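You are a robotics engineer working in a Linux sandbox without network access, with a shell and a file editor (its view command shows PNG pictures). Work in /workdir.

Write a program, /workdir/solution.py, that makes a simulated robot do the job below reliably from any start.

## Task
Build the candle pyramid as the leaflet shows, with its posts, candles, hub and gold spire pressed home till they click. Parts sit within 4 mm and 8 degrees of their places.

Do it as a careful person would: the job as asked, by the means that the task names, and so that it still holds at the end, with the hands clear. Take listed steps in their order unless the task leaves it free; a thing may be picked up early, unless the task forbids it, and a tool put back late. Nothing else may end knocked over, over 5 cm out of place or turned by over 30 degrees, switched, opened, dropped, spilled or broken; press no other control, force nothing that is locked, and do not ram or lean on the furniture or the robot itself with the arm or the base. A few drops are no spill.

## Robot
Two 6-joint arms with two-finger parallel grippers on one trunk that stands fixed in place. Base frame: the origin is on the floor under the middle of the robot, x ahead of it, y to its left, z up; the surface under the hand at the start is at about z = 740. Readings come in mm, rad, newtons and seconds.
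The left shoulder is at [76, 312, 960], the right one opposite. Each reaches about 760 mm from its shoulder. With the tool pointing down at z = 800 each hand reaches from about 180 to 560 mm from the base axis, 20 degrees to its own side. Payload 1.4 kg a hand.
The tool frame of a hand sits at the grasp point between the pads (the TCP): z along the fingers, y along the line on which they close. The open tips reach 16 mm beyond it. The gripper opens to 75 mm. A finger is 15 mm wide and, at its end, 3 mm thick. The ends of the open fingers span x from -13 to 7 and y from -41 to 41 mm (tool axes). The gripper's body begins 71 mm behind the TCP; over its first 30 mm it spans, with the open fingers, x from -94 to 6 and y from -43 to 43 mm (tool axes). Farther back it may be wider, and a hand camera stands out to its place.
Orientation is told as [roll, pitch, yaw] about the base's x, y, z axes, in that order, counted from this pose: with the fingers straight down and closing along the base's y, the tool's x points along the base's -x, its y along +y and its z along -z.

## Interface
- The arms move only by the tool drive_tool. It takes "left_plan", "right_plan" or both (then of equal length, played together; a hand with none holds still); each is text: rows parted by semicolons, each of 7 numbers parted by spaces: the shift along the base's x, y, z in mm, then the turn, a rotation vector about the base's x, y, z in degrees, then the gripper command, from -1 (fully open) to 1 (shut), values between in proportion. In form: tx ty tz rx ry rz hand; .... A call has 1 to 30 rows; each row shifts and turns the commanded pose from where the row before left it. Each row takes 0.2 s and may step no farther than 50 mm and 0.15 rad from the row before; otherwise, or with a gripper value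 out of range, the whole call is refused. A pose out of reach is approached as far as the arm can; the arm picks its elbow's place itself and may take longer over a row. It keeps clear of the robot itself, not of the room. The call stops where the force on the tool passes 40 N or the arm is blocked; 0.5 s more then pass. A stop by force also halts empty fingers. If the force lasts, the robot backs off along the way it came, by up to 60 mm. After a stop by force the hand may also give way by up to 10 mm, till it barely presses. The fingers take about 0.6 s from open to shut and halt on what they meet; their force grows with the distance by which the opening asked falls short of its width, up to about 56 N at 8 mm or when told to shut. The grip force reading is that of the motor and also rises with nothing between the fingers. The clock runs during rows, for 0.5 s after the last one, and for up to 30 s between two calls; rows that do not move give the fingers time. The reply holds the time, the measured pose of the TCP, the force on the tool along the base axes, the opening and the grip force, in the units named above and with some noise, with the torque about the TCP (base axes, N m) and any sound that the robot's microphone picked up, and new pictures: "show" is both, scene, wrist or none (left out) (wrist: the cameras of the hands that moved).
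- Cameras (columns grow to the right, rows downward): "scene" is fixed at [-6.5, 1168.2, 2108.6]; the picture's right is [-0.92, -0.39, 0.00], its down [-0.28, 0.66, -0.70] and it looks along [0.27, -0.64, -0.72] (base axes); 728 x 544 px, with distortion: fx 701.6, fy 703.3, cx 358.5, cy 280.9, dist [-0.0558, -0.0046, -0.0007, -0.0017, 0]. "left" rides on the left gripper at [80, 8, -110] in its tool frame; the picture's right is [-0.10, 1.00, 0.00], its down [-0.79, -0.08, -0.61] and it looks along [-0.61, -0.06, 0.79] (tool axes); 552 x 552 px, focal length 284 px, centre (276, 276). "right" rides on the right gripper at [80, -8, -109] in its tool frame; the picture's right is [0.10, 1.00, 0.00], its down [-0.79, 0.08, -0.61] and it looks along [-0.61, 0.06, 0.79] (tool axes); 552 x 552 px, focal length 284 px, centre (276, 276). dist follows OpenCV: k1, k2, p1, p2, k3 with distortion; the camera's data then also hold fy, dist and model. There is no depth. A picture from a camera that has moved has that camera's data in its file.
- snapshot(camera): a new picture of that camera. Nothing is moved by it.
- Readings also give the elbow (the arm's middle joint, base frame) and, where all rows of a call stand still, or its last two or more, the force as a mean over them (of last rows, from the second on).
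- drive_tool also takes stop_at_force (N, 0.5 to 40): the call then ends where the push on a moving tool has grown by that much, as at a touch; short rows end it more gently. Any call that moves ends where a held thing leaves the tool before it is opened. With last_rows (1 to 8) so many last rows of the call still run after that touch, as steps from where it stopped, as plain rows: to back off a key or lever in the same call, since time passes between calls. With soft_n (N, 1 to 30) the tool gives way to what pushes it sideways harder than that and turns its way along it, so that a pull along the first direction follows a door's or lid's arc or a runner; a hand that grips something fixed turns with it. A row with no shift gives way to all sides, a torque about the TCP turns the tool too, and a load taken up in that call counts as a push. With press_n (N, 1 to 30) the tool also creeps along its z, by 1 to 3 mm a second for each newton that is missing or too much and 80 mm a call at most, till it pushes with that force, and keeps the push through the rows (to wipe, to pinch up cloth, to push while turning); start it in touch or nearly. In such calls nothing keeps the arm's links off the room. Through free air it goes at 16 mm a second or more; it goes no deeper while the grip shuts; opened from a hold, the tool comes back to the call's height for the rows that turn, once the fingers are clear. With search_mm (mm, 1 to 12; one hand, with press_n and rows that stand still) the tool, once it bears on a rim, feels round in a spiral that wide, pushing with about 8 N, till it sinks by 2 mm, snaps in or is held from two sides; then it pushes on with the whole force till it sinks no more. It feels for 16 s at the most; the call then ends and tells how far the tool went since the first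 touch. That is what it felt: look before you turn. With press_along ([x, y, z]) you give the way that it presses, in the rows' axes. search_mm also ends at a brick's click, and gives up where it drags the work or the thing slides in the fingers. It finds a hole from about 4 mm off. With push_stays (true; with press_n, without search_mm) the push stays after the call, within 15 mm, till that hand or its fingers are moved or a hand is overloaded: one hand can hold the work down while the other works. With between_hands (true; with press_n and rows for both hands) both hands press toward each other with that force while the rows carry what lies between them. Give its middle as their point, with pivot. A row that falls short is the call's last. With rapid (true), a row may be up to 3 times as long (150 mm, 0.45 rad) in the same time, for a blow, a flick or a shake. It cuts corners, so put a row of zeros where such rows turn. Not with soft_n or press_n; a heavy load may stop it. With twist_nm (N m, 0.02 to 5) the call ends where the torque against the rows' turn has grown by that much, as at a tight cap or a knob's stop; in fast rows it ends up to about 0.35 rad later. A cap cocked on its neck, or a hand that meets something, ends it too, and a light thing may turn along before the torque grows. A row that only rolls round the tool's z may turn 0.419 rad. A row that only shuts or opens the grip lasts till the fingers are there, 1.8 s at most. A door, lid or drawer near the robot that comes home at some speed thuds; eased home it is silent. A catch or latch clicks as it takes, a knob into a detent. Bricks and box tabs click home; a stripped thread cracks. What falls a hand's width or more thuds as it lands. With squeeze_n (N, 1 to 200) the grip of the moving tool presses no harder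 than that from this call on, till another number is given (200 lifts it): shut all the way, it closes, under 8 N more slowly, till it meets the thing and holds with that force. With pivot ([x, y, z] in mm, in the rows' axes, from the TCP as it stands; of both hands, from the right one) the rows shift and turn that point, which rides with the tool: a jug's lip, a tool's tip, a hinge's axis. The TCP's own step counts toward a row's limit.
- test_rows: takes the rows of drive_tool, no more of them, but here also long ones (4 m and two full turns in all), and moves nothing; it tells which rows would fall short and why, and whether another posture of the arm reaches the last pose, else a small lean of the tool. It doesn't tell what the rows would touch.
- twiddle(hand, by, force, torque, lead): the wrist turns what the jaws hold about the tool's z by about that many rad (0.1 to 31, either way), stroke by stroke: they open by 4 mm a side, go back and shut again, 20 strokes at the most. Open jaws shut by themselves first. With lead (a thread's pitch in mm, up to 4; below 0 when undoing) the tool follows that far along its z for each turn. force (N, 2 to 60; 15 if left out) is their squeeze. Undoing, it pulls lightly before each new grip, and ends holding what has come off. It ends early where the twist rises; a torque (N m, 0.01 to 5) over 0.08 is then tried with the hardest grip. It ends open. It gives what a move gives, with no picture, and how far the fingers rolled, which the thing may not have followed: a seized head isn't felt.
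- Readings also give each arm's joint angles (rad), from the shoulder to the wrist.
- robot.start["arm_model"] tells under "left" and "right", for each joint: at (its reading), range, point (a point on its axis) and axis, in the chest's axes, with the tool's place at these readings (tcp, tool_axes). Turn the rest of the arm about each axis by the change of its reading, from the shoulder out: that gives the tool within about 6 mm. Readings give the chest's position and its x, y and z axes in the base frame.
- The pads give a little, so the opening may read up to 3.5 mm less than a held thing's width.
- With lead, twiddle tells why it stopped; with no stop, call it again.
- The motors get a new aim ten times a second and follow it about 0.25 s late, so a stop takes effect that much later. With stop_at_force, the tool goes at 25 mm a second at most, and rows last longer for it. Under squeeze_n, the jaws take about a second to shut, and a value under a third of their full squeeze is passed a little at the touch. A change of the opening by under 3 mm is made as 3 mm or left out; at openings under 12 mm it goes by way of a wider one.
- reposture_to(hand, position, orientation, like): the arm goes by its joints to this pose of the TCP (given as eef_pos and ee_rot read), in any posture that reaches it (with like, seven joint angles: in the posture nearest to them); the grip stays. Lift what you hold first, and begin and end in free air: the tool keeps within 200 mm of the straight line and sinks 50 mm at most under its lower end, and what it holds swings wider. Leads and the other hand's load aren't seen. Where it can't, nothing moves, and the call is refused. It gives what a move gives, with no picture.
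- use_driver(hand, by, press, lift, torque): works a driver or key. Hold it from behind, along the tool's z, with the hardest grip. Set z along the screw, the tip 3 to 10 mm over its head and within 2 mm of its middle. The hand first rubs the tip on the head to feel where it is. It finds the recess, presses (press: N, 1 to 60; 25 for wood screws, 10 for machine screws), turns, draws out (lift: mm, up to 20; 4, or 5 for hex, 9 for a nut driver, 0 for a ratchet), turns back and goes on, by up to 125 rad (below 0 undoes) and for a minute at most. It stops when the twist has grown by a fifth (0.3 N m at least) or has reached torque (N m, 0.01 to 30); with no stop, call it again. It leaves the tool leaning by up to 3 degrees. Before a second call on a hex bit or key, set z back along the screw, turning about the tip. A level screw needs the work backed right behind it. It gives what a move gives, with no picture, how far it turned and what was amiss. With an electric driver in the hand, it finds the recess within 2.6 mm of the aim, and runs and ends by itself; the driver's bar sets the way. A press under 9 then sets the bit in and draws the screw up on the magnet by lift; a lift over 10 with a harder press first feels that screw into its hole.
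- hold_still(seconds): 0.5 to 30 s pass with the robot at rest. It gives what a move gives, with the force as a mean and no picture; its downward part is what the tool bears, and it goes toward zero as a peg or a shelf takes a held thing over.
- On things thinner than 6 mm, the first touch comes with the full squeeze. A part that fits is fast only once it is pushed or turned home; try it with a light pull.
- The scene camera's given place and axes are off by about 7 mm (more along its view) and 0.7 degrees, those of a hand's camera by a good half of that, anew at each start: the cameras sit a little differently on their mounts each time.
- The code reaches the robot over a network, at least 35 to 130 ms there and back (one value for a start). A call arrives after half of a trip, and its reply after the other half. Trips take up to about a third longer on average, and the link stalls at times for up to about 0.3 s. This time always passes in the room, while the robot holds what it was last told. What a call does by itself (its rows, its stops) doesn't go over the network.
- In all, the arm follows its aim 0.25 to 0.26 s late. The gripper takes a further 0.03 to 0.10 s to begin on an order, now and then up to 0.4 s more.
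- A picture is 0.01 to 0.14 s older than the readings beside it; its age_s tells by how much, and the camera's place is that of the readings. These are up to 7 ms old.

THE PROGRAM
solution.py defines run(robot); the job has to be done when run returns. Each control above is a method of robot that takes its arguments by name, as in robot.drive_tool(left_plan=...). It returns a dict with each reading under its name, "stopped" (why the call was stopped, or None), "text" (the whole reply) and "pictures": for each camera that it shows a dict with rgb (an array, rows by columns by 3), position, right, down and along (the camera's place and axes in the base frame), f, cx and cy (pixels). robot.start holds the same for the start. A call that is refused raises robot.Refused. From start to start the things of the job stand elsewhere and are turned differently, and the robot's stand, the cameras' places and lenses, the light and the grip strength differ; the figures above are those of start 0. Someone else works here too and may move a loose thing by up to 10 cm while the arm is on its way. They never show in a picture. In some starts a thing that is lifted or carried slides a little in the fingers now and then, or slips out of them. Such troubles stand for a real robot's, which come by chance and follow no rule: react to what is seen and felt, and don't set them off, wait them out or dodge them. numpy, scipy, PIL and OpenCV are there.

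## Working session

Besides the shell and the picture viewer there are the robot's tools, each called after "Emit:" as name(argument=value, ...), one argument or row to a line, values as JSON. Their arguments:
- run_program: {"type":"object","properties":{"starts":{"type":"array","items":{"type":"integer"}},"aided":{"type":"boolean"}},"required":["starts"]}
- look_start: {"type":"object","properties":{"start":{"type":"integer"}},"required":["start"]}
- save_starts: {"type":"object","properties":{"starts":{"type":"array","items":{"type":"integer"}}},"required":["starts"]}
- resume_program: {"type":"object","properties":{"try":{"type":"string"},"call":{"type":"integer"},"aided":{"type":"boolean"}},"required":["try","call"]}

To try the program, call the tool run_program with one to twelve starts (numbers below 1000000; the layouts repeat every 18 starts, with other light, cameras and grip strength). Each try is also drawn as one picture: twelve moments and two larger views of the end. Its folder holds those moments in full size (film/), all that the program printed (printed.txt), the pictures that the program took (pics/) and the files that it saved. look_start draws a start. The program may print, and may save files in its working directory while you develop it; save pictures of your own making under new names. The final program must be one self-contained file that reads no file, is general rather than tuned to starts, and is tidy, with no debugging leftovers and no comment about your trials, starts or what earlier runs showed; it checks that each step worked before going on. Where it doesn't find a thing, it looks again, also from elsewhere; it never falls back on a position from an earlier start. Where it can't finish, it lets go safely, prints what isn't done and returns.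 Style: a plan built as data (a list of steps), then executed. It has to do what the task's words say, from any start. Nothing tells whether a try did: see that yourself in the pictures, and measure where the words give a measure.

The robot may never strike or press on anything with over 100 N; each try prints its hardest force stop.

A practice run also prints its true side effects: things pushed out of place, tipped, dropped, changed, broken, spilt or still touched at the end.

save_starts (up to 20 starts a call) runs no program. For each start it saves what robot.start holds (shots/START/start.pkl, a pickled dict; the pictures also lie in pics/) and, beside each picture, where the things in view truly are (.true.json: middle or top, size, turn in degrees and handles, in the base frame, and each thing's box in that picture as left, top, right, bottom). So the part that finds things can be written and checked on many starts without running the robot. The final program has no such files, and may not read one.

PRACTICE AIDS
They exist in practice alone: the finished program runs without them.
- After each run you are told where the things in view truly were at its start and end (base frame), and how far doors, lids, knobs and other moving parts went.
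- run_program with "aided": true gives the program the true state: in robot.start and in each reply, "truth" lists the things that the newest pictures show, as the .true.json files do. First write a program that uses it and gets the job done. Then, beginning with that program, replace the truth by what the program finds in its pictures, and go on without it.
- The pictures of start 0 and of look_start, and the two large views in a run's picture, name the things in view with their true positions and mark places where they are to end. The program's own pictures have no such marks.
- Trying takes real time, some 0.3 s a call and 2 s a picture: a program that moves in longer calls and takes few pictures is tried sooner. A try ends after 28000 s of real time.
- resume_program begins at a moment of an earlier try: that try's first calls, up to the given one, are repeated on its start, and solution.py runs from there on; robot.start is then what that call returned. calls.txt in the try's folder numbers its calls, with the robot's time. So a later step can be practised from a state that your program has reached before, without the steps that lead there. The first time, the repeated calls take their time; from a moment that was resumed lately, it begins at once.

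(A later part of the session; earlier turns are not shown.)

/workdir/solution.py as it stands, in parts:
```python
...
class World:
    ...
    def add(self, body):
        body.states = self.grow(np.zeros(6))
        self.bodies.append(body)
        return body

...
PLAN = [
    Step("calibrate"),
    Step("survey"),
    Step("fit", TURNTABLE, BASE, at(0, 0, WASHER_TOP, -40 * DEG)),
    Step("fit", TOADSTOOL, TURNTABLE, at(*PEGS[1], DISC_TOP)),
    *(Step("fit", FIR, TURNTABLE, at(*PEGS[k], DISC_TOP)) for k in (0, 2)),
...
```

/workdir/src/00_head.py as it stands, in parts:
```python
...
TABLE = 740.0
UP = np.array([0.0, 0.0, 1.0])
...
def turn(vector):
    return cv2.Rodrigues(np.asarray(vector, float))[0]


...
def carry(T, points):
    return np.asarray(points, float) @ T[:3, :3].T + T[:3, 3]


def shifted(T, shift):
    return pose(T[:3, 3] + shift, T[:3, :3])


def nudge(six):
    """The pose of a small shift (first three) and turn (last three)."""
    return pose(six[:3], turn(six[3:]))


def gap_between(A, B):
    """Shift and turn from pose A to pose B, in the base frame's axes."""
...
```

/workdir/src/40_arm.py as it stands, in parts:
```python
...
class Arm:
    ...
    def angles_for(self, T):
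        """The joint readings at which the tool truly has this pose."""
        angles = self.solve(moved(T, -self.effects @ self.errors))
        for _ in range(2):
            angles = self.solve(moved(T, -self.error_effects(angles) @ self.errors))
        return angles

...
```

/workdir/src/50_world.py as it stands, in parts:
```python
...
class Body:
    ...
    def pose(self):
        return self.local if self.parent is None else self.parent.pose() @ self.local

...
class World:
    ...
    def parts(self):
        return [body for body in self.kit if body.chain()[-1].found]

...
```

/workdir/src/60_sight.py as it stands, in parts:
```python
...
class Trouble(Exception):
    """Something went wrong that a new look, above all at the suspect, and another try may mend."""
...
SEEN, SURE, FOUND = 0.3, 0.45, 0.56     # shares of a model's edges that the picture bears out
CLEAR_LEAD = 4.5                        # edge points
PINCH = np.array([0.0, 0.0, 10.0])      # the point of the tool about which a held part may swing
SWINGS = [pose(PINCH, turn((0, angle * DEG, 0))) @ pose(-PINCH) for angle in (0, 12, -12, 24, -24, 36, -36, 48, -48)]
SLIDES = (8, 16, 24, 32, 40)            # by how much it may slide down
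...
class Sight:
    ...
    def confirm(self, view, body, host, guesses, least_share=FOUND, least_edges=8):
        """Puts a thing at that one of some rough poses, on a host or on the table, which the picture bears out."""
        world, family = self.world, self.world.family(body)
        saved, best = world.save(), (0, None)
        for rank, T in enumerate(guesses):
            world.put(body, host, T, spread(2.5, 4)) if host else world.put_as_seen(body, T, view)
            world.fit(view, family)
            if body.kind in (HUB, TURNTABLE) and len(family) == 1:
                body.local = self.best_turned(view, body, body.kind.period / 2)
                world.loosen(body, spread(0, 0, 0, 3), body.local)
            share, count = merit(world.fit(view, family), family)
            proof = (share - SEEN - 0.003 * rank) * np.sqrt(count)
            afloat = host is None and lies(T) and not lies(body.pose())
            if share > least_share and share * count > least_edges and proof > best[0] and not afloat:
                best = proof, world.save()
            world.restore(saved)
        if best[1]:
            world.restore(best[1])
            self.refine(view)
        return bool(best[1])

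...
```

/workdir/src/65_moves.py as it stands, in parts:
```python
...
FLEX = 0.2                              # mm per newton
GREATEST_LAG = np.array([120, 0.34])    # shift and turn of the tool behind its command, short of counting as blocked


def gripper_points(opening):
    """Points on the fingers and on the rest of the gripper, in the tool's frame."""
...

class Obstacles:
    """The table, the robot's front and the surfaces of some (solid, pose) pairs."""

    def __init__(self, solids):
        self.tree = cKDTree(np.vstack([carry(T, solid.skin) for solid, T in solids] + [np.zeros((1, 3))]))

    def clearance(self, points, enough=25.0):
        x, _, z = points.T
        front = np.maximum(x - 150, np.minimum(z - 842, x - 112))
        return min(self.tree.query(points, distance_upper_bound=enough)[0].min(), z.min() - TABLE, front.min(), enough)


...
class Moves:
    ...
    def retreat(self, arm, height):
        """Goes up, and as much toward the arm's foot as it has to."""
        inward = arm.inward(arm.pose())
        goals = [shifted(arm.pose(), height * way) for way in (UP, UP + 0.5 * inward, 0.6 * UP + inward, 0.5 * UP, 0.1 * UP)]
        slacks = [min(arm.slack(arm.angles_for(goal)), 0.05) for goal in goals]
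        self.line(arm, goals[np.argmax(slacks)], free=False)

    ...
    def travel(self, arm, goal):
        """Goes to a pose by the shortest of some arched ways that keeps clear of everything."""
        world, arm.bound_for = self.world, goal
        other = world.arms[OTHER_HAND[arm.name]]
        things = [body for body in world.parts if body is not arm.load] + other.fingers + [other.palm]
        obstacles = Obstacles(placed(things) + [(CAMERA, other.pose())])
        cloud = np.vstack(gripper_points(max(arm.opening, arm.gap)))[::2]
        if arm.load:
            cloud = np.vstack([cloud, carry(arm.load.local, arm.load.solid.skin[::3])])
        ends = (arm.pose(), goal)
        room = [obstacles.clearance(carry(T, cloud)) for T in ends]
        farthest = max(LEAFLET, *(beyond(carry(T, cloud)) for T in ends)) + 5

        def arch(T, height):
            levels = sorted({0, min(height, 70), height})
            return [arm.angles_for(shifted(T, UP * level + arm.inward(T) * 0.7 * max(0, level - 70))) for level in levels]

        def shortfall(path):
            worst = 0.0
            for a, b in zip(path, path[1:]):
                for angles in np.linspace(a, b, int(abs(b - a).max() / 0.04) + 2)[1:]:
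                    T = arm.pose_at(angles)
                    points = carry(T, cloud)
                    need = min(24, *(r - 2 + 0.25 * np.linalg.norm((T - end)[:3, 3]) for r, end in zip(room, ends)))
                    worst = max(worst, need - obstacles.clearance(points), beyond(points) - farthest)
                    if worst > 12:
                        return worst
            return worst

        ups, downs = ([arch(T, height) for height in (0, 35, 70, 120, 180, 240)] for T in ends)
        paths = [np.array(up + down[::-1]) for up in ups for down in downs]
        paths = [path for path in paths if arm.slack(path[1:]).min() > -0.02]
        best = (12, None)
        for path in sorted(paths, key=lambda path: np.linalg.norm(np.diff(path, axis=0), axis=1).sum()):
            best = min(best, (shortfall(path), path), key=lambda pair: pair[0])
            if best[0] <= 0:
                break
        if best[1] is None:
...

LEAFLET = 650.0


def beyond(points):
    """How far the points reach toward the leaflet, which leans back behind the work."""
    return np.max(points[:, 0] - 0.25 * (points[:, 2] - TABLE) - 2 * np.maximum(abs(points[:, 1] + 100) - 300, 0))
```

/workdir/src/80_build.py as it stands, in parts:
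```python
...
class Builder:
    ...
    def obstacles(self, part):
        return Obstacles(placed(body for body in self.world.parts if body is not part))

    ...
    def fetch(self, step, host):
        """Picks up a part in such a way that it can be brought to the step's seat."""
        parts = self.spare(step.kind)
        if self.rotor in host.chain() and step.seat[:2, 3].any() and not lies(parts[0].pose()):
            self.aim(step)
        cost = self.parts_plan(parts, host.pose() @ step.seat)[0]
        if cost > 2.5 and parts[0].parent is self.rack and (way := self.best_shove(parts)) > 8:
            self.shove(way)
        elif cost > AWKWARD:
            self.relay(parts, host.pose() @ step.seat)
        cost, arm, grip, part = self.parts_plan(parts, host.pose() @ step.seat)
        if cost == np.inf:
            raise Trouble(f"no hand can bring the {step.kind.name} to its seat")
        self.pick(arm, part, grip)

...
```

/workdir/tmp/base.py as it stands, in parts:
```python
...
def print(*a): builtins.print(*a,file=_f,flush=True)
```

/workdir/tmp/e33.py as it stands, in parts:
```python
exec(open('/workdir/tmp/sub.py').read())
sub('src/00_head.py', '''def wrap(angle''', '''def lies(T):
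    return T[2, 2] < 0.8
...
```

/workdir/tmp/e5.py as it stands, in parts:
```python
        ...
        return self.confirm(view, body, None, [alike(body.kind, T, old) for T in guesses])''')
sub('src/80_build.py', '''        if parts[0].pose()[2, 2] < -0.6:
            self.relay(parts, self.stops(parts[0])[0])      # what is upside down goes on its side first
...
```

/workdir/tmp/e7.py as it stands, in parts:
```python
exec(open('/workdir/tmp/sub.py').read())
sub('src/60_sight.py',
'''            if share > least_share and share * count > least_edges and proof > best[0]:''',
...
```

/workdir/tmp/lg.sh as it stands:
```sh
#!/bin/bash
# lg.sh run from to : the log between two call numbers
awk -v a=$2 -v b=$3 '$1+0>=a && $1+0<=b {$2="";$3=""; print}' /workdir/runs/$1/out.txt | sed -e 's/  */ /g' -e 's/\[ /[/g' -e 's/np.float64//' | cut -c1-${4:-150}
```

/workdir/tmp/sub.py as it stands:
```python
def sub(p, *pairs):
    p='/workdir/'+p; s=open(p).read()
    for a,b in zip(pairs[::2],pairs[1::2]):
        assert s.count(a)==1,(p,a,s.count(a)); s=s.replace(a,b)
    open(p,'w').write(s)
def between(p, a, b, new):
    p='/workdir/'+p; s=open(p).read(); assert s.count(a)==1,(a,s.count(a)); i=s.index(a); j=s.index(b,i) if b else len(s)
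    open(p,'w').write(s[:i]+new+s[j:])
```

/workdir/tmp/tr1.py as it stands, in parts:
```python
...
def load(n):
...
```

```bash
cd /workdir && tmp/lg.sh 040_start504 688 738 170; echo; tmp/lg.sh 040_start516 322 345 170; echo; tmp/lg.sh 040_start516 668 704 170
```

```text
688 WATCH right vane 0.70/46 base 0.84/46 OFF [-0.81 0.28 15.06] tilt 6.9 hand [15.09 -0.01 13.56]
689 look right vane 0.80/34 hub 0.77/32 base 0.89/15 OFF [-0.73 0.16 15.14] tilt 7.1 hand [15.12 0.04 13.51]
690 line <467.9 -30.7 968.8 p37 h48> err [0.4 0.35 0.52] F [0.8 1.6 0.3] OFF [-0.04 0.09 12. ] tilt 6.8
691 line <466.2 -32.8 966.6 p42 h48> err [-1.04 -0.32 -2.56] F [0. 0.1 -0.1] OFF [-1.1 0.8 6.44] tilt 2.0
691 sink -1.00
692 line <465.2 -33.1 958.6 p42 h48> err [-0.06 -0.2 -1.23] F [0.1 0.5 0.6] OFF [-1.18 0.66 -0.29] tilt 1.9
692 bottom_out
692 let_go right hub
693 relax F [0.1 0.2 -0.4] OFF [-1. 1.21 0.01] tilt 1.9
694 grip 16.30 gap 16.0 F [0.08 -0.2 -0.09]
695 line <465.0 -33.1 1002.8 p42 h49> err [-0.93 0.63 -0.51] F [-0.8 -0.4 -0.8]
696 WATCH right vane 0.72/67 base 0.83/49
697 look right vane 0.79/48
697 misfit 0.40 aside -0.31 high 0.5 deg, clicks 0 popped 0
698 CHECKPOINT before step 21 call 698 real 1883 s
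698 === STEP 21 fit the spire
698 fit fit the spire
698 misfit 397.99 aside -196.39 high 0.2 deg, clicks 0 popped 0
698 pick right spire <-9.1 0.0 34.3 p50 h0>
698 reach right spire <-9.1 0.0 34.3 p50 h0> 29.60
699 travel left <285.0 330.0 1000.0 p14 h0> [1.13 0.48 2.93] q3 1.93
700 !! stopped in row 15 (right hand): the force on the tool passed its limit at 40 N (the readings are from after the stop); the commanded pose is now the measured one
700 TROUBLE the right arm stopped short
700 recover None
701 relax F [0.4 0. -0.5]
702 line <690.6 -275.8 920.8 p48 h8> err [0.9 0.23 -1.31] F [1.8 -0.1 -1.6]
702 search
702 fit fit the spire
702 misfit 397.99 aside -196.39 high 0.2 deg, clicks 0 popped 0
702 pick right spire <-8.5 3.1 34.3 p50 h-20>
702 reach right spire <-8.5 3.1 34.3 p50 h-20> 29.60
703 !! stopped in row 6 (right hand): the force on the tool passed its limit at 40 N (the readings are from after the stop); the commanded pose is now the measured one
703 TROUBLE the right arm stopped short
703 recover None
704 relax F [-0.8 0.3 -0.4]
705 line <703.1 -325.4 916.3 p55 h-17> err [0.2 -0.5 -2.76] F [2.4 -0.4 0.4]
705 search
705 fit fit the spire
705 misfit 397.99 aside -196.39 high 0.2 deg, clicks 0 popped 0
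705 pick right spire <-8.5 -3.1 34.3 p50 h20>
705 reach right spire <-8.5 -3.1 34.3 p50 h20> 29.60
706 travel right <707.7 -349.6 824.7 p50 h19> [-2.38 -1.36 0.75] q3 0.91
707 look right spire 0.73/56
708 line <707.8 -349.9 788.3 p50 h19> err [1.58 2.41 1.09] F [-0.1 0.2 0.9]
709 look right spire 0.75/52
710 line <708.1 -349.8 774.3 p50 h19> err [0.58 0.38 0.64] F [-0.5 -0.2 0.8]
711 grip 0.00 gap 14.5 F [-2.21 -0.04 1.04]
712 line <708.6 -349.4 805.8 p49 h19> err [0.8 0.29 1.23] F [1.1 0.2 -1.5]
713 look right spire 0.69/46 hand [20.43 0.83 29.16]
713 seating
714 travel right <447.7 -56.9 1004.4 p49 h59> [-0.86 3.1 -3.04] q3 1.72
714 stand_by
715 travel left <339.3 44.9 1040.6 p52 h-41> [5.38 1.36 -3.25] q3 1.99
716 WATCH right spire 0.83/21 base 0.84/52 OFF [-0.09 3.36 30.41] tilt 2.0 hand [20.54 0.73 28.62]
717 look right spire 0.79/40 hub 0.83/36 OFF [-0.01 2.95 30.61] tilt 1.4 hand [20.76 0.53 28.38]
718 enter 9.50 1.50
720 WATCH right spire 0.66/19 base 0.83/52 OFF [0.74 -0.94 12.1 ] tilt 1.1 hand [21.01 0.52 28.08]
721 look right spire 0.70/38 hub 0.82/37 base 0.87/11 OFF [0.84 -1.12 11.99] tilt 0.8 hand [20.85 0.47 28.22]
723 WATCH right spire 0.74/17 base 0.83/52 OFF [0.6 1.27 11.58] tilt 0.6 hand [20.74 0.48 28.4 ]
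724 look right spire 0.68/39 hub 0.82/35 base 0.90/12 OFF [0.53 1.29 12. ] tilt 0.1 hand [20.85 0.55 28.26]
726 WATCH right spire 0.70/19 base 0.84/50 OFF [0.89 -0.46 11.86] tilt 0.4 hand [20.89 0.55 28.17]
727 look right spire 0.70/38 hub 0.81/40 base 0.89/11 OFF [0.76 -0.05 11.99] tilt 0.3 hand [20.8 0.57 28.23]
728 line <448.4 -55.7 976.1 p49 h60> err [-0.44 0.14 1.16] F [-0.2 0.1 -0.5] OFF [0.49 0.27 6.66] tilt 0.3
728 sink 1.50
729 line <448.0 -55.5 972.1 p49 h60> err [-0.31 -0.69 0.19] F [0. -0.7 -0.5] OFF [-0.21 -0.1 1.68] tilt 0.3
729 bottom_out
730 push 7 F [0. 0.3 8.1] gap 14.5 OFF [-0.91 -1.27 -0.4 ] tilt 0.6
731 push 12 F [0. -0.7 12.4] gap 14.5 OFF [-0.91 -1.26 -2.82] tilt 0.7
732 !! heard: snap
732 push 16 F [-0.8 -0.5 16.9] gap 14.5 OFF [-1.74 -1.56 -4.93] tilt 1.0
732 let_go right hub
733 relax F [-1.5 -0.3 1.8] OFF [1.7 -1.1 0.27] tilt 0.2
734 grip 22.00 gap 22.4 F [-0.16 -0.29 0.36]
735 line <449.1 -55.7 1021.4 p49 h59> err [0.98 -1.59 -0.58] F [1.1 0.9 0.4]
736 WATCH right spire 0.64/27 base 0.83/51
737 look right spire 0.56/33
737 misfit 0.55 aside -1.10 high 0.8 deg, clicks 1 popped 0
738 CHECKPOINT before step 22 call 738 real 1951 s
738 === STEP 22 replace the vane rack
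738 shove -64.64

322 grip 20.20 gap 19.7 F [-0.22 0.14 -0.62]
323 line <418.2 -79.5 876.4 p35 h-46> err [-0.53 1.21 -0.2 ] F [0.8 -1.1 -0.8]
324 look left candle 0.79/61 base 0.79/130
324 misfit 0.09 aside 0.21 high 1.9 deg, clicks 1 popped 0
325 CHECKPOINT before step 13 call 325 real 947 s
325 === STEP 13 fit the crown plate
325 fit fit the crown plate
325 misfit 242.97 aside -145.58 high 0.1 deg, clicks 1 popped 0
325 relay <507.4 -62.4 885.5 p0 h14>
325 pick right crown plate <23.0 0.0 18.8 p21 h0>
325 reach right crown plate <23.0 0.0 18.8 p21 h0> 42.50
326 travel left <285.0 330.0 1000.0 p14 h0> [1.34 -0.67 2.91] q3 1.96
327 travel right <562.2 -301.4 803.7 p21 h4> [2.73 0.7 1.21] q3 1.26
328 look right crown 0.84/160 base 0.79/52
329 line <561.5 -301.3 772.7 p21 h4> err [1.56 -0.33 1.56] F [0.5 -0.2 0.9]
330 look right crown 0.84/166 base 0.77/41
331 line <561.3 -301.5 758.7 p21 h4> err [1.08 1.03 1.86] F [0.2 -0.2 1.1]
334 TROUBLE the fingers do not get round the crown plate
334 recover crown plate
335 relax F [-1. 0.1 2.1]
336 line <564.3 -302.5 816.5 p22 h3> err [-1.33 0.16 -2.69] F [0.2 -0.3 0.1]
337 travel right <456.5 -295.3 944.0 p17 h0> [0.07 -0.09 -6.6 ] q3 1.50
338 look right base 0.85/118
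338 search
338 fit fit the crown plate
338 misfit 243.89 aside -145.62 high 0.1 deg, clicks 1 popped 0
338 relay <506.6 -62.1 885.5 p0 h14>
338 pick right crown plate <23.0 0.0 18.8 p21 h0>
338 reach right crown plate <23.0 0.0 18.8 p21 h0> 42.50
339 travel right <561.4 -302.0 803.7 p21 h4> [1.53 0.67 0.98] q3 1.28
340 look right crown 0.84/160 base 0.78/52
341 line <561.0 -302.1 772.7 p21 h4> err [0.56 1.06 -0.74] F [-0.4 -0.1 0. ]
342 look right crown 0.84/171 base 0.78/39
343 line <561.0 -302.1 758.7 p21 h4> err [0.86 0.78 -0.7 ] F [-0.5 -0.6 0.4]
344 grip 0.00 gap 37.7 F [-0.26 0.55 2.91]
345 line <562.0 -301.5 806.6 p22 h4> err [-0.73 -0.62 -4.86] F [-1.2 1.1 -0.8]

669 WATCH right spire 0.75/13 base 0.85/47 OFF [-1.15 -0. 12.02] tilt 1.8 hand [18.22 -0.07 29.96]
670 look right spire 0.79/33 hub 0.79/36 base 0.84/37 OFF [-1.04 -2.08 12.06] tilt 2.6 hand [18.18 0.01 30.18]
672 WATCH right spire 0.82/10 base 0.85/46 OFF [-0.78 0.33 11.71] tilt 0.5 hand [18.08 -0.01 30.21]
673 look right spire 0.81/35 hub 0.81/38 base 0.86/44 OFF [-0.97 0.42 11.88] tilt 0.2 hand [18.14 0.06 30.19]
674 line <496.2 -63.1 975.5 p48 h4> err [-0.3 -0.05 -2.03] F [0.1 0.3 1.2] OFF [-1.29 0.56 3.46] tilt 0.3
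674 sink 1.50
674 bottom_out
675 push 7 F [0.1 0.2 8.5] gap 14.4 OFF [-1.85 0.41 -0.84] tilt 0.4
676 push 12 F [-2. -0.5 15.4] gap 14.4 OFF [-2.14 -1. -3.18] tilt 0.5
677 push 16 F [-1.6 -1.4 18.9] gap 14.4 OFF [-2.07 -0.91 -3.99] tilt 0.8
678 push 20 F [-2.3 -0.3 17.9] gap 14.4 OFF [-1.76 -1.62 -4.07] tilt 1.0
679 push 25 F [-1.5 0.1 17.9] gap 14.4 OFF [-1.57 -1.68 -3.97] tilt 0.9
680 push 30 F [-0.9 -0.4 17. ] gap 14.4 OFF [-1.52 -1.59 -3.97] tilt 0.9
680 let_go right hub
681 relax F [-0.5 -0.5 0.6] OFF [2. -2.19 1.81] tilt 1.0
682 grip 21.90 gap 21.4 F [-0.87 -0.68 0.03]
683 line <499.3 -64.4 1022.9 p48 h5> err [-0.78 0.36 -0.01] F [0.2 0.5 -0.9]
684 WATCH right spire 0.70/22 base 0.84/48
685 look right spire 0.70/40
685 misfit 0.43 aside 1.06 high 0.1 deg, clicks 0 popped 0
685 TROUBLE the spire is not home
685 recover spire
686 relax F [-0.2 0.3 -0.5]
687 line <498.5 -63.1 1072.9 p48 h5> err [1.01 -0.2 -1. ] F [-2.1 -1.2 -0.8]
688 travel left <285.0 330.0 1000.0 p14 h0> [-1.37 -1.83 1.11] q3 1.96
689 travel right <419.9 -100.8 1057.3 p21 h27> [-0.2 0.3 -0.16] q3 0.91
690 look right base 0.76/156
690 search
690 fit fit the spire
690 misfit 0.24 aside 1.00 high 0.6 deg, clicks 0 popped 0
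690 misfit 0.24 aside 1.00 high 0.6 deg, clicks 0 popped 0
690 press_down spire hub <0.0 0.0 23.6 p0 h0>
690 reach right spire <-6.4 -3.7 35.0 p44 h29> 29.60
691 travel right <501.8 -67.5 1022.1 p43 h43> [0.38 -1.07 -0.74] q3 1.31
692 look right spire 0.68/42 base 0.86/24
693 line <501.4 -67.7 986.1 p44 h42> err [1.22 -0.33 -3.79] F [-0.6 -0.9 0.2]
694 look right spire 0.71/41
695 line <501.3 -67.5 972.2 p44 h42> err [-0.5 0.46 -1.9 ] F [-0.3 -0.7 1. ]
697 grip 0.00 gap 14.5 F [0.27 -0.29 0.93]
697 seating
697 bottom_out
698 push 7 F [-1.2 -0.3 7.9] gap 14.5 OFF [0.66 -2.08 -0.9 ] tilt 1.1
699 push 12 F [0.1 0.7 12.5] gap 14.5 OFF [1.22 -2.21 -2.91] tilt 1.2
700 !! heard: snap
700 push 16 F [-2.8 -1.2 17.4] gap 14.5 OFF [0.27 -3.1 -5.28] tilt 1.1
700 let_go right hub
701 relax F [0.6 0.1 0. ] OFF [2.01 -1.65 0.25] tilt 1.1
702 grip 22.00 gap 22.6 F [-0.89 0. -0.51]
703 line <503.6 -68.4 1021.3 p44 h42> err [0.34 0.78 -2.91] F [-1.9 -1. -0.8]
704 look right spire 0.66/41 base 0.85/25
704 misfit 1.37 aside -0.90 high 1.7 deg, clicks 1 popped 0
```

```bash
cd /workdir && ls runs/040_start504/film; python3 - <<'E'
import cv2, numpy as np
a=cv2.imread('runs/040_start504/film/00_0s.png'); b=cv2.imread('runs/040_start504/v0707.jpg')
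print(a.shape,b.shape)
b=cv2.resize(b,None,fx=a.shape[0]/b.shape[0],fy=a.shape[0]/b.shape[0])
cv2.imwrite('tmp/z.png',np.hstack([a,b[:a.shape[0]]]))
E
grep -h "force on the tool passed" runs/03[3-9]*/out.txt runs/040*/out.txt | wc -l; grep -B3 "force on the tool passed" runs/03[3-9]*/out.txt runs/040*/out.txt | cut -c1-170 | grep -v "^--" | head -80; ls shots | head -50
```

```text
00_0s.png
01_54s.png
02_78s.png
03_115s.png
04_204s.png
05_315s.png
06_392s.png
07_538s.png
08_737s.png
09_965s.png
10_1074s.png
11_1231s.png
(400, 640, 3) (774, 1104, 3)
2
runs/040_start504/out.txt-698 1132 1883   pick right spire <-9.1 0.0 34.3 p50 h0>
runs/040_start504/out.txt-698 1132 1883    reach right spire <-9.1 0.0 34.3 p50 h0> 29.60
runs/040_start504/out.txt-699 1135 1885     travel left <285.0 330.0 1000.0 p14 h0> [1.13 0.48 2.93] q3 1.93
runs/040_start504/out.txt:700 1138 1888      !! stopped in row 15 (right hand): the force on the tool passed its limit at 40 N (the readings are from after the stop); the
runs/040_start504/out.txt-702 1141 1890   misfit 397.99 aside -196.39 high 0.2 deg, clicks 0 popped 0
runs/040_start504/out.txt-702 1141 1890   pick right spire <-8.5 3.1 34.3 p50 h-20>
runs/040_start504/out.txt-702 1141 1890    reach right spire <-8.5 3.1 34.3 p50 h-20> 29.60
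runs/040_start504/out.txt:703 1143 1891      !! stopped in row 6 (right hand): the force on the tool passed its limit at 40 N (the readings are from after the stop); the 
0
1
10
11
12
13
14
15
16
17
2
3
4
406
424
442
460
5
6
7
8
9
```

View /workdir/tmp/z.png

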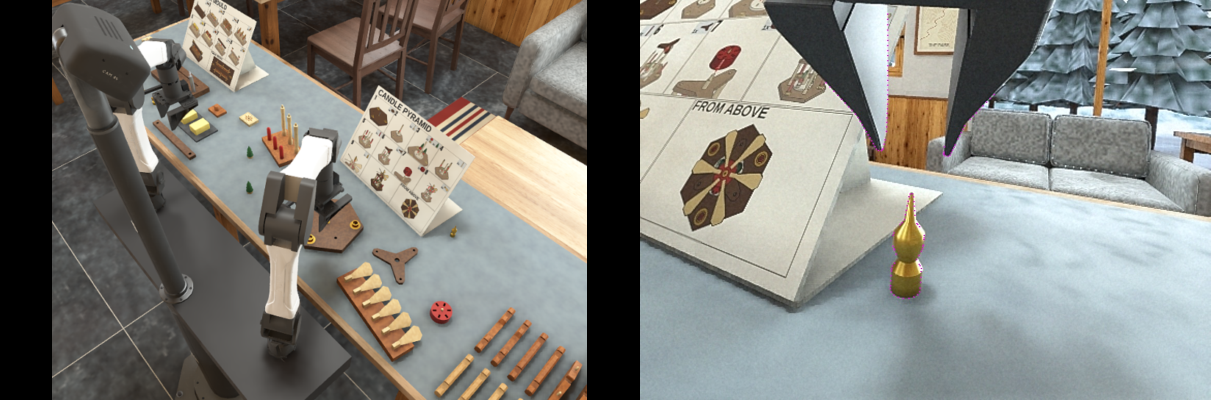

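```bash
cd /workdir && cp -r src src_bak_040 && python3 - <<'E'
import json,glob
for s in range(18):
    seen={}
    for f in glob.glob(f'shots/{s}/pics/*.true.json'):
        d=json.load(open(f))
        L=d if isinstance(d,list) else d.get('things',d)
        for t in L:
            n=t.get('name') or t.get('thing')
            if n and ('leaf' in n or 'spire' in n or 'hub' in n or 'sheet' in n or 'card' in n): seen[n]=(t.get('middle'),t.get('size'),t.get('turn_deg',t.get('turn')))
    print(s,seen)
E
grep -h "travel" runs/040_*/out.txt runs/038_*/out.txt | awk '{for(i=1;i<=NF;i++) if($i ~ /^</){x=substr($i,2); if(x>615) print $(i-1), x, $(i+1), $(i+2), $(i+3), $(i+4)}}' | sort -k2 -n | tail -50; cat tmp/mock.py | head -60
```

```text
0 {}
1 {}
2 {}
3 {}
4 {}
5 {}
6 {}
7 {}
8 {}
9 {}
10 {}
11 {}
12 {}
13 {}
14 {}
15 {}
16 {}
17 {}
right 616.0 -295.9 803.1 p36 h-29>
left 616.2 373.6 859.8 p37 h4>
left 618.9 271.5 929.8 p44 h-4>
left 619.0 273.8 929.7 p43 h-4>
left 619.4 326.9 929.8 p55 h5>
left 620.3 324.9 929.8 p55 h4>
left 620.8 273.2 929.6 p55 h-2>
right 621.0 -458.8 824.6 p37 h-9>
left 624.2 272.6 930.1 p44 h-2>
left 625.7 326.6 929.6 p43 h7>
left 625.9 381.6 929.6 p56 h7>
left 626.1 249.5 929.9 p49 h-5>
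right 626.2 -376.2 824.7 p36 h-10>
right 626.4 -441.1 824.6 p36 h-19>
left 626.9 328.1 929.9 p44 h-2>
left 627.0 381.7 929.5 p43 h5>
left 627.3 158.3 938.0 p43 h-9>
left 627.3 380.3 929.9 p43 h3>
left 627.7 380.0 929.6 p43 h4>
left 628.1 157.3 938.0 p43 h-8>
left 629.3 382.2 929.4 p43 h7>
right 643.7 -333.1 803.1 p36 h2>
left 646.7 328.8 929.8 p49 h3>
left 646.8 299.2 929.9 p55 h-6>
left 647.2 142.1 938.0 p50 h-6>
right 647.5 -313.0 824.6 p37 h1>
right 648.2 -314.4 824.6 p37 h2>
right 649.0 -428.3 824.6 p43 h-8>
right 649.6 -427.0 824.7 p43 h-9>
right 650.7 -340.3 824.6 p36 h-10>
right 652.4 -439.5 824.7 p43 h-8>
right 654.3 -436.7 824.7 p43 h-10>
right 660.8 -429.0 824.7 p43 h-9>
left 668.1 280.0 929.5 p50 h-5>
left 670.7 346.8 929.7 p56 h3>
right 707.7 -349.6 824.7 p50 h19>
# smoke test of the whole plan with perfect sight and no contact: mock.py start
import sys, json, pickle, os
os.makedirs('/tmp/mock', exist_ok=True); os.chdir('/tmp/mock')
exec(compile(open('/workdir/solution.py').read(), 'solution.py', 'exec'))
from scipy.spatial.transform import Rotation as Rot
k = int(sys.argv[1]); st = pickle.load(open(f'/workdir/shots/{k}/start.pkl', 'rb'))
things = [t for t in json.load(open(f'/workdir/shots/{k}/pics/000_scene.true.json'))['things']]
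tr = lambda n: [t for t in things if t['name'] == n]
class Fake:
    Refused = type('Refused', (Exception,), {})
    def __init__(s):
        s.start = st; s.t = 0; s.arms = {n: Arm(n, st) for n in HANDS}; s.cmd = {n: a.forward(a.command)[0] for n, a in s.arms.items()}; s.r = dict(st)
    def drive_tool(s, **kw):
        n = 'left' if 'left_plan' in kw else 'right'; rows = np.array([[float(x) for x in r.split()] for r in kw[n + '_plan'].split(';')]); assert len(rows) <= 30
        for r in rows:
            assert np.linalg.norm(r[:3]) <= 50 and np.linalg.norm(r[3:6]) * DEG <= .15 and abs(r[6]) <= 1, r
            s.cmd[n] = moved(s.cmd[n], np.r_[r[:3], r[3:6] * DEG]); a = s.arms[n]; q = a.solve(s.cmd[n]); a.load = B.world.arms[n].load; tr_ = a.trail(q); a.angles = np.clip(a.angles, q + tr_[1], q + tr_[0])
        T = a.forward(a.angles)[0]; s.t += .2 * len(rows) + .5; gap = (1 - r[6]) / 2 * 75
        if gap < 1: gap = min(B.world.kit, key=lambda b: np.linalg.norm(carry(b.pose(), b.solid.skin) - T[:3, 3], axis=1).min() + 99 * (not b.kind.width)).kind.width if not B.world.arms[n].load else B.world.arms[n].load.kind.width
        s.r.update({'time': s.t, n + '_eef_pos': T[:3, 3], n + '_ee_rot': Rot.from_matrix(T[:3, :3] @ np.diag([-1., 1, -1])).as_euler('xyz'), n + '_finger_gap': gap, 'text': '', 'stopped': None})
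        return dict(s.r)
def place(w):
    def put(kind, x, y, yaw=0, i=0): w.put(w.all(kind)[i], None, at(x, y, TABLE, yaw * DEG), np.zeros(6))
    t = tr('pyramid base')[0]; put(BASE, *t['centre'][:2], t['yaw'] + 90)
    t = tr('turntable')[0]; put(TURNTABLE, *t['centre'][:2], t['yaw'] + 90)
    for i, c in enumerate(([t['centre'] for t in tr('little fir')] + [(330, 300), (300, 230)])[:2]): put(FIR, *c[:2], 0, i)
    put(TOADSTOOL, *([t['centre'] for t in tr('little toadstool')] + [(400, 150)])[0][:2])
    t = tr('crown plate')[0]; put(CROWN, *t['centre'][:2], t['yaw'] + 90)
    c = np.mean([t['centre'] for t in tr('turned post') + tr('red candle')], 0); put(POST_RACK, *c[:2], tr('turned post')[0]['yaw'] + 90)
    c = np.mean([t['centre'] for t in tr('fan vane')], 0); y = tr('fan vane')[0]['yaw']; put(VANE_RACK, *(c[:2] - 36 * np.array([np.cos(y * DEG), np.sin(y * DEG)])), y)
    put(HUB, 540, -450); put(SPIRE, 620, -420)
def fake_look(self, arm, *needed): note('look', arm.name); self.spun = None; self.quality = {b: (.8, 100) for b in self.world.parts}
Sight.look = Sight.watch = fake_look; Sight.calibrate = lambda s, a: None
def fake_push(self, arm, force, point, slant=0): self.world.clicked |= force > 10
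Moves.push = fake_push; Moves.coax = lambda s, arm, p, d: s.line(arm, shifted(arm.pose(), -UP * min(d, 1.5)), free=False)
_init = Builder.__init__
def init(self, robot):
    global B; _init(self, robot); B = self; place(self.world)
Builder.__init__ = init; checkpoint = lambda b, i: None
run(Fake()); print(k, 'calls', ST['calls'], 'time', ST['time'], 'real', time.time() - T0)
```

```bash
cd /workdir && python3 - <<'E'
exec(open('/workdir/tmp/sub.py').read())
sub('src/65_moves.py',
'''        room = [obstacles.clearance(carry(T, cloud)) for T in ends]
        farthest = max(LEAFLET, *(beyond(carry(T, cloud)) for T in ends)) + 5

        def arch(T, height):
            levels = sorted({0, min(height, 70), height})
            return [arm.angles_for(shifted(T, UP * level + arm.inward(T) * 0.7 * max(0, level - 70))) for level in levels]
''',
'''        room = [obstacles.clearance(carry(T, cloud)) for T in ends]
        depths = [beyond(carry(T, cloud)) for T in ends]

        def arch(T, depth, height):
            levels = sorted({0, min(height, 70), height})
            backs = [max(0, 0.7 * (level - 70), depth) * (level > 0) for level in levels]
            return [arm.angles_for(shifted(T, UP * level + arm.inward(T) * back)) for level, back in zip(levels, backs)]
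''',
'''                    worst = max(worst, need - obstacles.clearance(points), beyond(points) - farthest)
''',
'''                    allowed = max(0, *(depth - abs(T[1, 3] - end[1, 3]) for depth, end in zip(depths, ends))) + 5
                    worst = max(worst, need - obstacles.clearance(points), beyond(points) - allowed)
''',
'''([arch(T, height) for height in (0, 35, 70, 120, 180, 240)] for T in ends)''',
'''([arch(*end, height) for height in (0, 35, 70, 120, 180, 240)] for end in zip(ends, depths))''',
'''        """Goes to a pose by the shortest of some arched ways that keeps clear of everything."""
''',
'''        """Goes to a pose by the shortest of some arched ways that keeps clear of everything.

        A place as far back as the leaflet is entered and left only from the front.
        """
''',
'''LEAFLET = 650.0


def beyond(points):
    """How far the points reach toward the leaflet, which leans back behind the work."""
    return np.max(points[:, 0] - 0.25 * (points[:, 2] - TABLE) - 2 * np.maximum(abs(points[:, 1] + 100) - 300, 0))
''', '',
'''class Obstacles:
''',
'''def beyond(points):
    """How far the points reach into the strip behind the work in which the leaflet stands, leaning back."""
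    x, y, z = points.T
    return np.max(x - LEAFLET - 0.25 * (z - TABLE) - 2 * np.maximum(abs(y + 100) - 300, 0))


class Obstacles:
''',
'''GREATEST_LAG = np.array([120, 0.34])    # shift and turn of the tool behind its command, short of counting as blocked
''',
'''GREATEST_LAG = np.array([120, 0.34])    # shift and turn of the tool behind its command, short of counting as blocked
LEAFLET = 650.0                         # the x up to which the table is surely clear of the leaflet
OVER_ALL = TABLE + 290                  # the z from which on the fingers are clear of the whole pyramid
''',
'''        """Goes up, and as much toward the arm's foot as it has to."""
        inward = arm.inward(arm.pose())
''',
'''        """Goes up, unless it is over everything, and as much toward the arm's foot as it has to."""
        if arm.pose()[2, 3] > OVER_ALL:
            return
        inward = arm.inward(arm.pose())
''')
sub('src/60_sight.py',
'''            proof = (share - SEEN - 0.003 * rank) * np.sqrt(count)
''',
'''            proof = (share - SEEN - 0.003 * rank) * np.sqrt(count) * (UPSIDE_DOWN if body.pose()[2, 2] < -0.5 else 1)
''',
'''CLEAR_LEAD = 4.5                        # edge points
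''',
'''CLEAR_LEAD = 4.5                        # edge points
UPSIDE_DOWN = 0.6                       # how much a match counts that turns a part's telling face away
''')
sub('src/80_build.py',
'''            raise Trouble(f"no hand can bring the {step.kind.name} to its seat")''',
'''            raise Trouble(f"no hand can bring the {step.kind.name} to its seat", parts[0])''')
E
tail -5 src/65_moves.py | cat -A | cut -c1-80; sed -e 's/put(SPIRE, 620, -420)/put(SPIRE, 716, -347)/' -e 's/^run(Fake())/_g = Moves.glide\ndef g(self, arm, path, *a, **k):\n    last = arm.angles; cloud = np.vstack(gripper_points(arm.gap))\n    for q in path:\n        for x in np.linspace(last, q, 20):\n            P = carry(arm.pose_at(x), cloud); m = (P[:,1] > -305) \& (P[:,1] < 100); d = (P[m,0] - 650 - .25*(P[m,2]-740)).max(initial=-99)\n            if d > 5: print("LEAF", ST["calls"], round(d), arm.pose_at(x)[:3,3])\n        last = q\n    return _g(self, arm, path, *a, **k)\nMoves.glide = g\nrun(Fake())/' tmp/mock.py > tmp/mock2.py; ./mk.sh 99 "MAX_TROUBLES=24; MAX_CALLS=1200; FORCE_DROPS=False"; python3 tmp/mock2.py 0 | tail -20; grep -A12 "STEP 21" /tmp/mock/out.txt | cut -c1-150
```

```text
        if best[1] is None:$
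            raise Trouble(f"the {arm.name} arm finds no clear way")$
        self.glide(arm, best[1][1:])$
$
$
LEAF 376 21 [ 706.86 -346.92  797.88]
LEAF 376 21 [ 706.86 -346.92  798.43]
LEAF 376 21 [ 706.86 -346.92  798.98]
LEAF 376 21 [ 706.86 -346.92  799.53]
LEAF 376 21 [ 706.87 -346.92  800.09]
LEAF 376 20 [ 706.87 -346.92  800.64]
LEAF 376 20 [ 706.86 -346.92  801.19]
LEAF 376 20 [ 706.86 -346.92  801.74]
LEAF 376 20 [ 706.86 -346.92  802.3 ]
LEAF 376 20 [ 706.86 -346.92  802.85]
LEAF 376 20 [ 706.86 -346.92  803.4 ]
LEAF 376 20 [ 706.85 -346.92  803.96]
LEAF 376 19 [ 706.85 -346.92  804.51]
LEAF 376 19 [ 706.84 -346.92  805.06]
LEAF 376 19 [ 706.84 -346.92  805.61]
LEAF 377 19 [ 706.79 -346.92  805.51]
LEAF 377 15 [ 704.18 -346.75  809.73]
LEAF 377 12 [ 701.48 -346.56  813.91]
LEAF 377 8 [ 698.68 -346.38  818.03]
0 calls 399 time 789.5000000000001 real 89.59571838378906
371  729   87  === STEP 21 fit the spire
371  729   87  fit fit the spire
371  729   87   misfit 400.20 aside -196.10 high 0.0 deg, clicks 0 popped 0
371  729   87   pick right spire <-9.1 0.0 34.3 p50 h0>
371  729   87    reach right spire <-9.1 0.0 34.3 p50 h0> 29.60
372  732   87     travel left <285.0 330.0 1000.0 p14 h0> [-0.03  0.01  0.  ] q3 1.95
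373  736   88     travel right <706.9 -347.0 824.7 p50 h0> [-0.01  0.08  0.01] q3 1.04
373  736   88     look right
374  737   88     line <706.9 -347.0 788.3 p50 h0> err [-0.03  0.09 -0.08] F [ 0.9 -0.4  0.1] 
374  737   88     look right
375  738   88     line <706.9 -347.0 774.3 p50 h0> err [-0.03  0.09 -0.08] F [ 0.9 -0.4  0.1] 
376  739   88    grip 0.00 gap 15.6 F [ 0.9 -0.4  0.1]
377  740   88    line <706.9 -346.9 805.7 p49 h0> err [-0.04  0.   -0.1 ] F [ 0.9 -0.4  0.1] 
```

```bash
cd /workdir && python3 - <<'E'
s=open('src/65_moves.py').read().rstrip('\n')+'\n'
open('src/65_moves.py','w').write(s)
E
(python3 tmp/mock2.py 0 | awk '$2!=374 && $2!=376 && $2!=375' | tail -22) ; python3 - <<'E'
import cv2, numpy as np, json
# bottom corners of the leaflet in the scene pictures
ims=[]
for s in (0,1,2,3,4,5):
    ims.append(cv2.resize(cv2.imread(f'/workdir/shots/{s}/pics/000_scene.png'),(480,360)))
cv2.imwrite('/workdir/tmp/z.png',np.vstack([np.hstack(ims[:3]),np.hstack(ims[3:])]))
E
```

```text
LEAF 373 21 [ 706.89 -347.01  799.14]
LEAF 373 21 [ 706.9  -347.01  798.46]
LEAF 373 21 [ 706.9  -347.01  797.77]
LEAF 373 21 [ 706.9  -347.01  797.09]
LEAF 373 21 [ 706.91 -347.01  796.41]
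LEAF 373 22 [ 706.91 -347.01  795.72]
LEAF 373 22 [ 706.91 -347.01  795.04]
LEAF 373 22 [ 706.91 -347.01  794.35]
LEAF 373 22 [ 706.91 -347.01  793.67]
LEAF 373 22 [ 706.91 -347.01  792.98]
LEAF 373 22 [ 706.9  -347.01  792.3 ]
LEAF 373 23 [ 706.9  -347.01  791.62]
LEAF 373 23 [ 706.9  -347.01  790.93]
LEAF 373 23 [ 706.89 -347.01  790.25]
LEAF 373 23 [ 706.88 -347.01  789.56]
LEAF 373 23 [ 706.87 -347.01  788.88]
LEAF 373 23 [ 706.87 -347.01  788.2 ]
LEAF 377 19 [ 706.79 -346.92  805.51]
LEAF 377 15 [ 704.18 -346.75  809.73]
LEAF 377 12 [ 701.48 -346.56  813.91]
LEAF 377 8 [ 698.68 -346.38  818.03]
0 calls 399 time 789.5000000000001 real 90.9886531829834
```

```bash
cd /workdir && for d in runs/02[0-9]_* runs/03[0-9]_* runs/040_*; do [ -f $d/out.txt ] || continue; grep -q "resume" $d/out.txt && continue; grep -q "FORCED" $d/out.txt && continue; awk -v d=$(basename $d) '/=== STEP/{s=$0; sub(/.*=== STEP /,"",s)} /held thing left|has slipped out/{if(s!=last){ev=ev " | " s " @" $1; last=s}} /GAVE UP/{g=" GAVEUP(" s ")"} END{if(ev!=""||g!="")print d, ev, g}' $d/out.txt; done; echo; for p in 02 03 040; do ls -d runs/${p}* | wc -l; done
```

```text
026_start100   GAVEUP(17 fit the vane)
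026_start101   GAVEUP(14 fit the vane)
026_start102   GAVEUP(12 fit the crown plate)
026_start104   GAVEUP(19 fit the vane)
026_start105  | 3 fit the fir @108  GAVEUP(15 fit the vane)
026_start106   GAVEUP(17 fit the vane)
026_start107   GAVEUP(15 fit the vane)
026_start109   GAVEUP(15 fit the vane)
026_start110  | 12 fit the crown plate @374  GAVEUP(12 fit the crown plate)
030_start200  | 12 fit the crown plate @390 
030_start201  | 4 fit the fir @142  GAVEUP(4 fit the fir)
030_start202  | 12 fit the crown plate @402 
030_start203   GAVEUP(1 fit the turntable)
030_start207   GAVEUP(19 fit the vane)
030_start209   GAVEUP(21 fit the spire)
030_start210   GAVEUP(14 fit the vane)
033_start400   GAVEUP(5 fit the fir)
033_start405  | 5 fit the fir @151 | 14 fit the hub @465 
033_start408  | 13 fit the crown plate @403  GAVEUP(13 fit the crown plate)
034_start418  | 13 fit the crown plate @395  GAVEUP(13 fit the crown plate)
034_start420  | 13 fit the crown plate @369 
034_start421  | 13 fit the crown plate @365 | 14 fit the hub @421  GAVEUP(14 fit the hub)
034_start423  | 13 fit the crown plate @376 | 14 fit the hub @403 
035_start413   GAVEUP(3 fit the hub)
035_start415   GAVEUP(3 fit the hub)
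035_start417   GAVEUP(3 fit the hub)
036_start424   GAVEUP(13 fit the crown plate)
036_start428  | 13 fit the crown plate @347 
036_start431  | 4 fit the fir @112  GAVEUP(22 fit the spire)
038_start436  | 13 fit the crown plate @382 
038_start447  | 21 fit the spire @704 
040_start508  | 14 fit the hub @405  GAVEUP(14 fit the hub)
040_start510  | 14 fit the hub @426 

24
80
12
```

```bash
cd /workdir && cat src/*.py > solution.py && python3 -m py_compile solution.py && rm -rf __pycache__ && awk 'length>130{print FILENAME": "FNR": "length}' solution.py; python3 - <<'E'
import ast,re,collections
s=open('/workdir/solution.py').read(); t=ast.parse(s)
names=set()
for n in ast.walk(t):
    if isinstance(n,(ast.FunctionDef,ast.ClassDef)): names.add(n.name)
    if isinstance(n,ast.Name) and isinstance(n.ctx,ast.Store): names.add(n.id)
    if isinstance(n,ast.Attribute) and isinstance(n.ctx,ast.Store): names.add(n.attr)
    if isinstance(n,ast.arg): names.add(n.arg)
    if isinstance(n,ast.alias): names.add(n.asname or n.name)
print([n for n in names if len(re.findall(r'\b'+re.escape(n)+r'\b',s))<2])
print(re.findall(r'.*(?:open\(|pickle|truth|trial|debug|TODO).*',s))
print(len(s.splitlines()), [i for i,l in enumerate(s.splitlines()) if l!=l.rstrip()], '\n\n\n\n' in s)
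E
cat src/10_solid.py src/15_colours.py; grep -n "^# ------" solution.py
```

```text
['nudge', '__str__']
[]
2216 [] False


# ---------------------------------------------------------------- solid models

ROOM, CLOTH, WALNUT, CHERRY, MAPLE, BRASS, RED, GREEN, WHITE, HOLE, STEEL, GRIPPER = range(12)
FACES = 26


class Solid:
    """Convex pieces that rays are cast at, with points along the edges that may show in a picture.

    On an angular solid the creases between its own faces show, too.
    """

    def __init__(self, angular=False):
        self.angular, self.volume = angular, 0.0
        self.planes, self.corners, self.materials = [], [], []
        self.points, self.tangents, self.cones, self.skin = [], [], [], []

    def piece(self, material, corners):
        corners = np.asarray(corners, float)
        hull = ConvexHull(corners)
        planes = np.unique(hull.equations.round(5), axis=0)
        self.skin += list(corners[hull.simplices])
        self.volume += hull.volume
        self.planes.append(planes[np.arange(FACES) % len(planes)])
        low, high = corners.min(0), corners.max(0)
        self.corners.append([np.where([k & 1, k & 2, k & 4], high, low) for k in range(8)])
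        self.materials.append(material)
        return self

    def line(self, a, b):
        a, b = np.asarray(a, float), np.asarray(b, float)
        length = np.linalg.norm(b - a)
        count = int(max(2, round(length / (2.5 if length < 40 else 5))))
        self.points += [a + (b - a) * (k + 0.5) / count for k in range(count)]
        self.tangents += [(b - a) / length] * count

    def slab(self, material, bottom, top):
        """A convex body between two like outlines."""
        self.piece(material, np.vstack([bottom, top]))
        for k in range(len(bottom)):
            self.line(bottom[k - 1], bottom[k])
            self.line(top[k - 1], top[k])
            if np.linalg.norm(np.subtract(top[k], bottom[k])) > 4:
                self.line(bottom[k], top[k])
        return self

    def prism(self, material, outline, low, high, place=np.eye(4)):
        bottom, top = (carry(place, np.c_[outline, [z] * len(outline)]) for z in (low, high))
        return self.slab(material, bottom, top)

    def block(self, material, x, y, z, place=np.eye(4)):
        outline = [(x[0], y[0]), (x[1], y[0]), (x[1], y[1]), (x[0], y[1])]
        return self.prism(material, outline, z[0], z[1], place)

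    def lathe(self, material, profile, centre=(0, 0)):
        """A turned body; the profile lists (height, radius) from below."""
        middle = np.r_[centre, 0.0]
        for (z0, r0), (z1, r1) in zip(profile, profile[1:]):
            if z1 <= z0:
                continue
            sides = 24 if max(r0, r1) > 14 else 12
            rims = [np.c_[ring(r * (1 + 3.3 / sides ** 2), sides), [z] * sides] for z, r in ((z0, r0), (z1, r1))]
            self.piece(material, np.vstack(rims) + middle)
            count = int(max(1, round((z1 - z0) / 2.5)))
            if z1 - z0 > 1.4:
                self.cones += [(*centre, z0 + (z1 - z0) * s, r0 + (r1 - r0) * s, (r1 - r0) / (z1 - z0))
                               for s in (np.arange(count) + 0.5) / count]
        for z, r in profile:
            around = ring(1.0, int(np.clip(2.4 * r, 10, 64)))
            self.points += list(middle + np.c_[r * around, [z] * len(around)])
            self.tangents += list(np.c_[-around[:, 1], around[:, 0], 0 * around[:, 0]])
        return self

    def hole(self, radius, height, centre=(0, 0)):
        return self.lathe(HOLE, [(height - 0.1, radius), (height + 0.05, radius)], centre)

    def slot(self, place):
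        return self.block(HOLE, (-5.2, 5.2), (-2.65, 2.65), (-0.1, 0.05), place)

    def done(self, grain=3.0):
        """Packs the lists, and covers the surface with points about a grain apart."""
        for name in ("planes", "corners", "materials", "points", "tangents", "cones"):
            setattr(self, name, np.array(getattr(self, name)))
        skin = []
        for a, b, c in self.skin:
            count = int(max(np.linalg.norm([b - a, c - b, a - c], axis=1)) / grain * 1.5) + 1
            high, low = np.tril_indices(count + 1)
            skin.append(a + np.outer(high / count, b - a) + np.outer(low / count, c - b))
        skin = np.vstack(skin)
        self.skin = skin[np.unique((skin // grain) @ (1, 1e3, 1e6), return_index=True)[1]]
        return self

    def edges(self, eye):
        """Points and directions of the sharp edges and of the outlines as seen from the eye."""
        if not len(self.cones):
            return self.points, self.tangents
        x, y, z, r, slope = self.cones.T
        toward = np.arctan2(eye[1] - y, eye[0] - x)
        cosine = (r + slope * (eye[2] - z)) / np.hypot(eye[0] - x, eye[1] - y)
        points, tangents = [self.points], [self.tangents]
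        for side in (1, -1):
            angle = toward + side * np.arccos(np.clip(cosine, -1, 1))
            c, s, shows = np.cos(angle), np.sin(angle), np.abs(cosine) < 1
            points.append(np.c_[x + r * c, y + r * s, z][shows])
            tangents.append(unit(np.c_[slope * c, slope * s, np.ones_like(c)])[shows])
        return np.vstack(points), np.vstack(tangents)


# For each material: weight, mean and spread of its usual (redness, yellowness, brightness) in light and shade.
COLOURS = {
    ROOM: [(0.6, (0.04, 0.02, -0.3), (0.08, 0.08, 0.6)), (0.4, (0.25, 0.27, -0.2), (0.25, 0.25, 0.6))],
    CLOTH: [(0.9, (0.0, 0.0, -0.05), (0.03, 0.035, 0.27)), (0.12, (0.2, 0.2, -0.2), (0.35, 0.35, 0.7))],
    WALNUT: [(0.5, (0.31, 0.22, -0.35), (0.05, 0.06, 0.2)), (0.45, (0.37, 0.29, -0.8), (0.06, 0.07, 0.45)),
             (0.08, (0.13, 0.07, 0.0), (0.07, 0.06, 0.35))],
    CHERRY: [(0.6, (0.44, 0.38, -0.25), (0.05, 0.07, 0.2)), (0.4, (0.52, 0.5, -0.9), (0.07, 0.09, 0.35))],
    MAPLE: [(0.5, (0.16, 0.28, 0.19), (0.05, 0.06, 0.18)), (0.45, (0.28, 0.39, -0.35), (0.06, 0.07, 0.27)),
            (0.05, (0.08, 0.12, 0.45), (0.05, 0.06, 0.15)), (0.08, (0.06, 0.04, 0.43), (0.04, 0.04, 0.14))],
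    BRASS: [(0.55, (0.35, 0.81, -0.4), (0.1, 0.2, 0.38)), (0.45, (0.59, 1.44, -1.2), (0.11, 0.26, 0.35))],
    RED: [(0.5, (0.85, 0.09, -0.6), (0.24, 0.06, 0.4)), (0.5, (1.23, 0.17, -1.04), (0.1, 0.08, 0.26))],
    GREEN: [(1.0, (-0.42, 0.48, -0.89), (0.08, 0.09, 0.27))],
    WHITE: [(0.75, (0.07, 0.05, 0.39), (0.03, 0.04, 0.15)), (0.25, (0.09, 0.1, -0.2), (0.04, 0.05, 0.3))],
    HOLE: [(0.7, (0.4, 0.3, -1.75), (0.18, 0.18, 0.45)), (0.3, (1.38, 0.12, -2.0), (0.25, 0.1, 0.35))],
    STEEL: [(0.5, (0.12, 0.08, -0.2), (0.08, 0.08, 0.45)), (0.5, (0.37, 0.35, -0.86), (0.08, 0.13, 0.25))],
    GRIPPER: [(0.65, (0.09, 0.06, -1.04), (0.05, 0.05, 0.28)), (0.35, (0.06, 0.03, -0.4), (0.04, 0.05, 0.5))],
}
24:# ---------------------------------------------------------------- poses
112:# ---------------------------------------------------------------- solid models
239:# ---------------------------------------------------------------- the kit
372:# ---------------------------------------------------------------- pictures
522:# ---------------------------------------------------------------- arms
666:# ---------------------------------------------------------------- what is known of the world
936:# ---------------------------------------------------------------- seeing
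1155:# ---------------------------------------------------------------- moving
1362:# ---------------------------------------------------------------- choosing grips
1462:# ---------------------------------------------------------------- setting a held part in its seat
1608:# ---------------------------------------------------------------- building
2156:# ---------------------------------------------------------------- the plan
```

```bash
cd /workdir && python3 - <<'E'
exec(open('/workdir/tmp/sub.py').read())
sub('src/00_head.py','''def nudge(six):
    """The pose of a small shift (first three) and turn (last three)."""
    return pose(six[:3], turn(six[3:]))


''','')
E
cat src/*.py > solution.py && python3 -c "
import ast;ast.parse(open('solution.py').read());exec(open('solution.py').read());print(len(PLAN))" && cp solution.py final_041.py
```

```text
25
```

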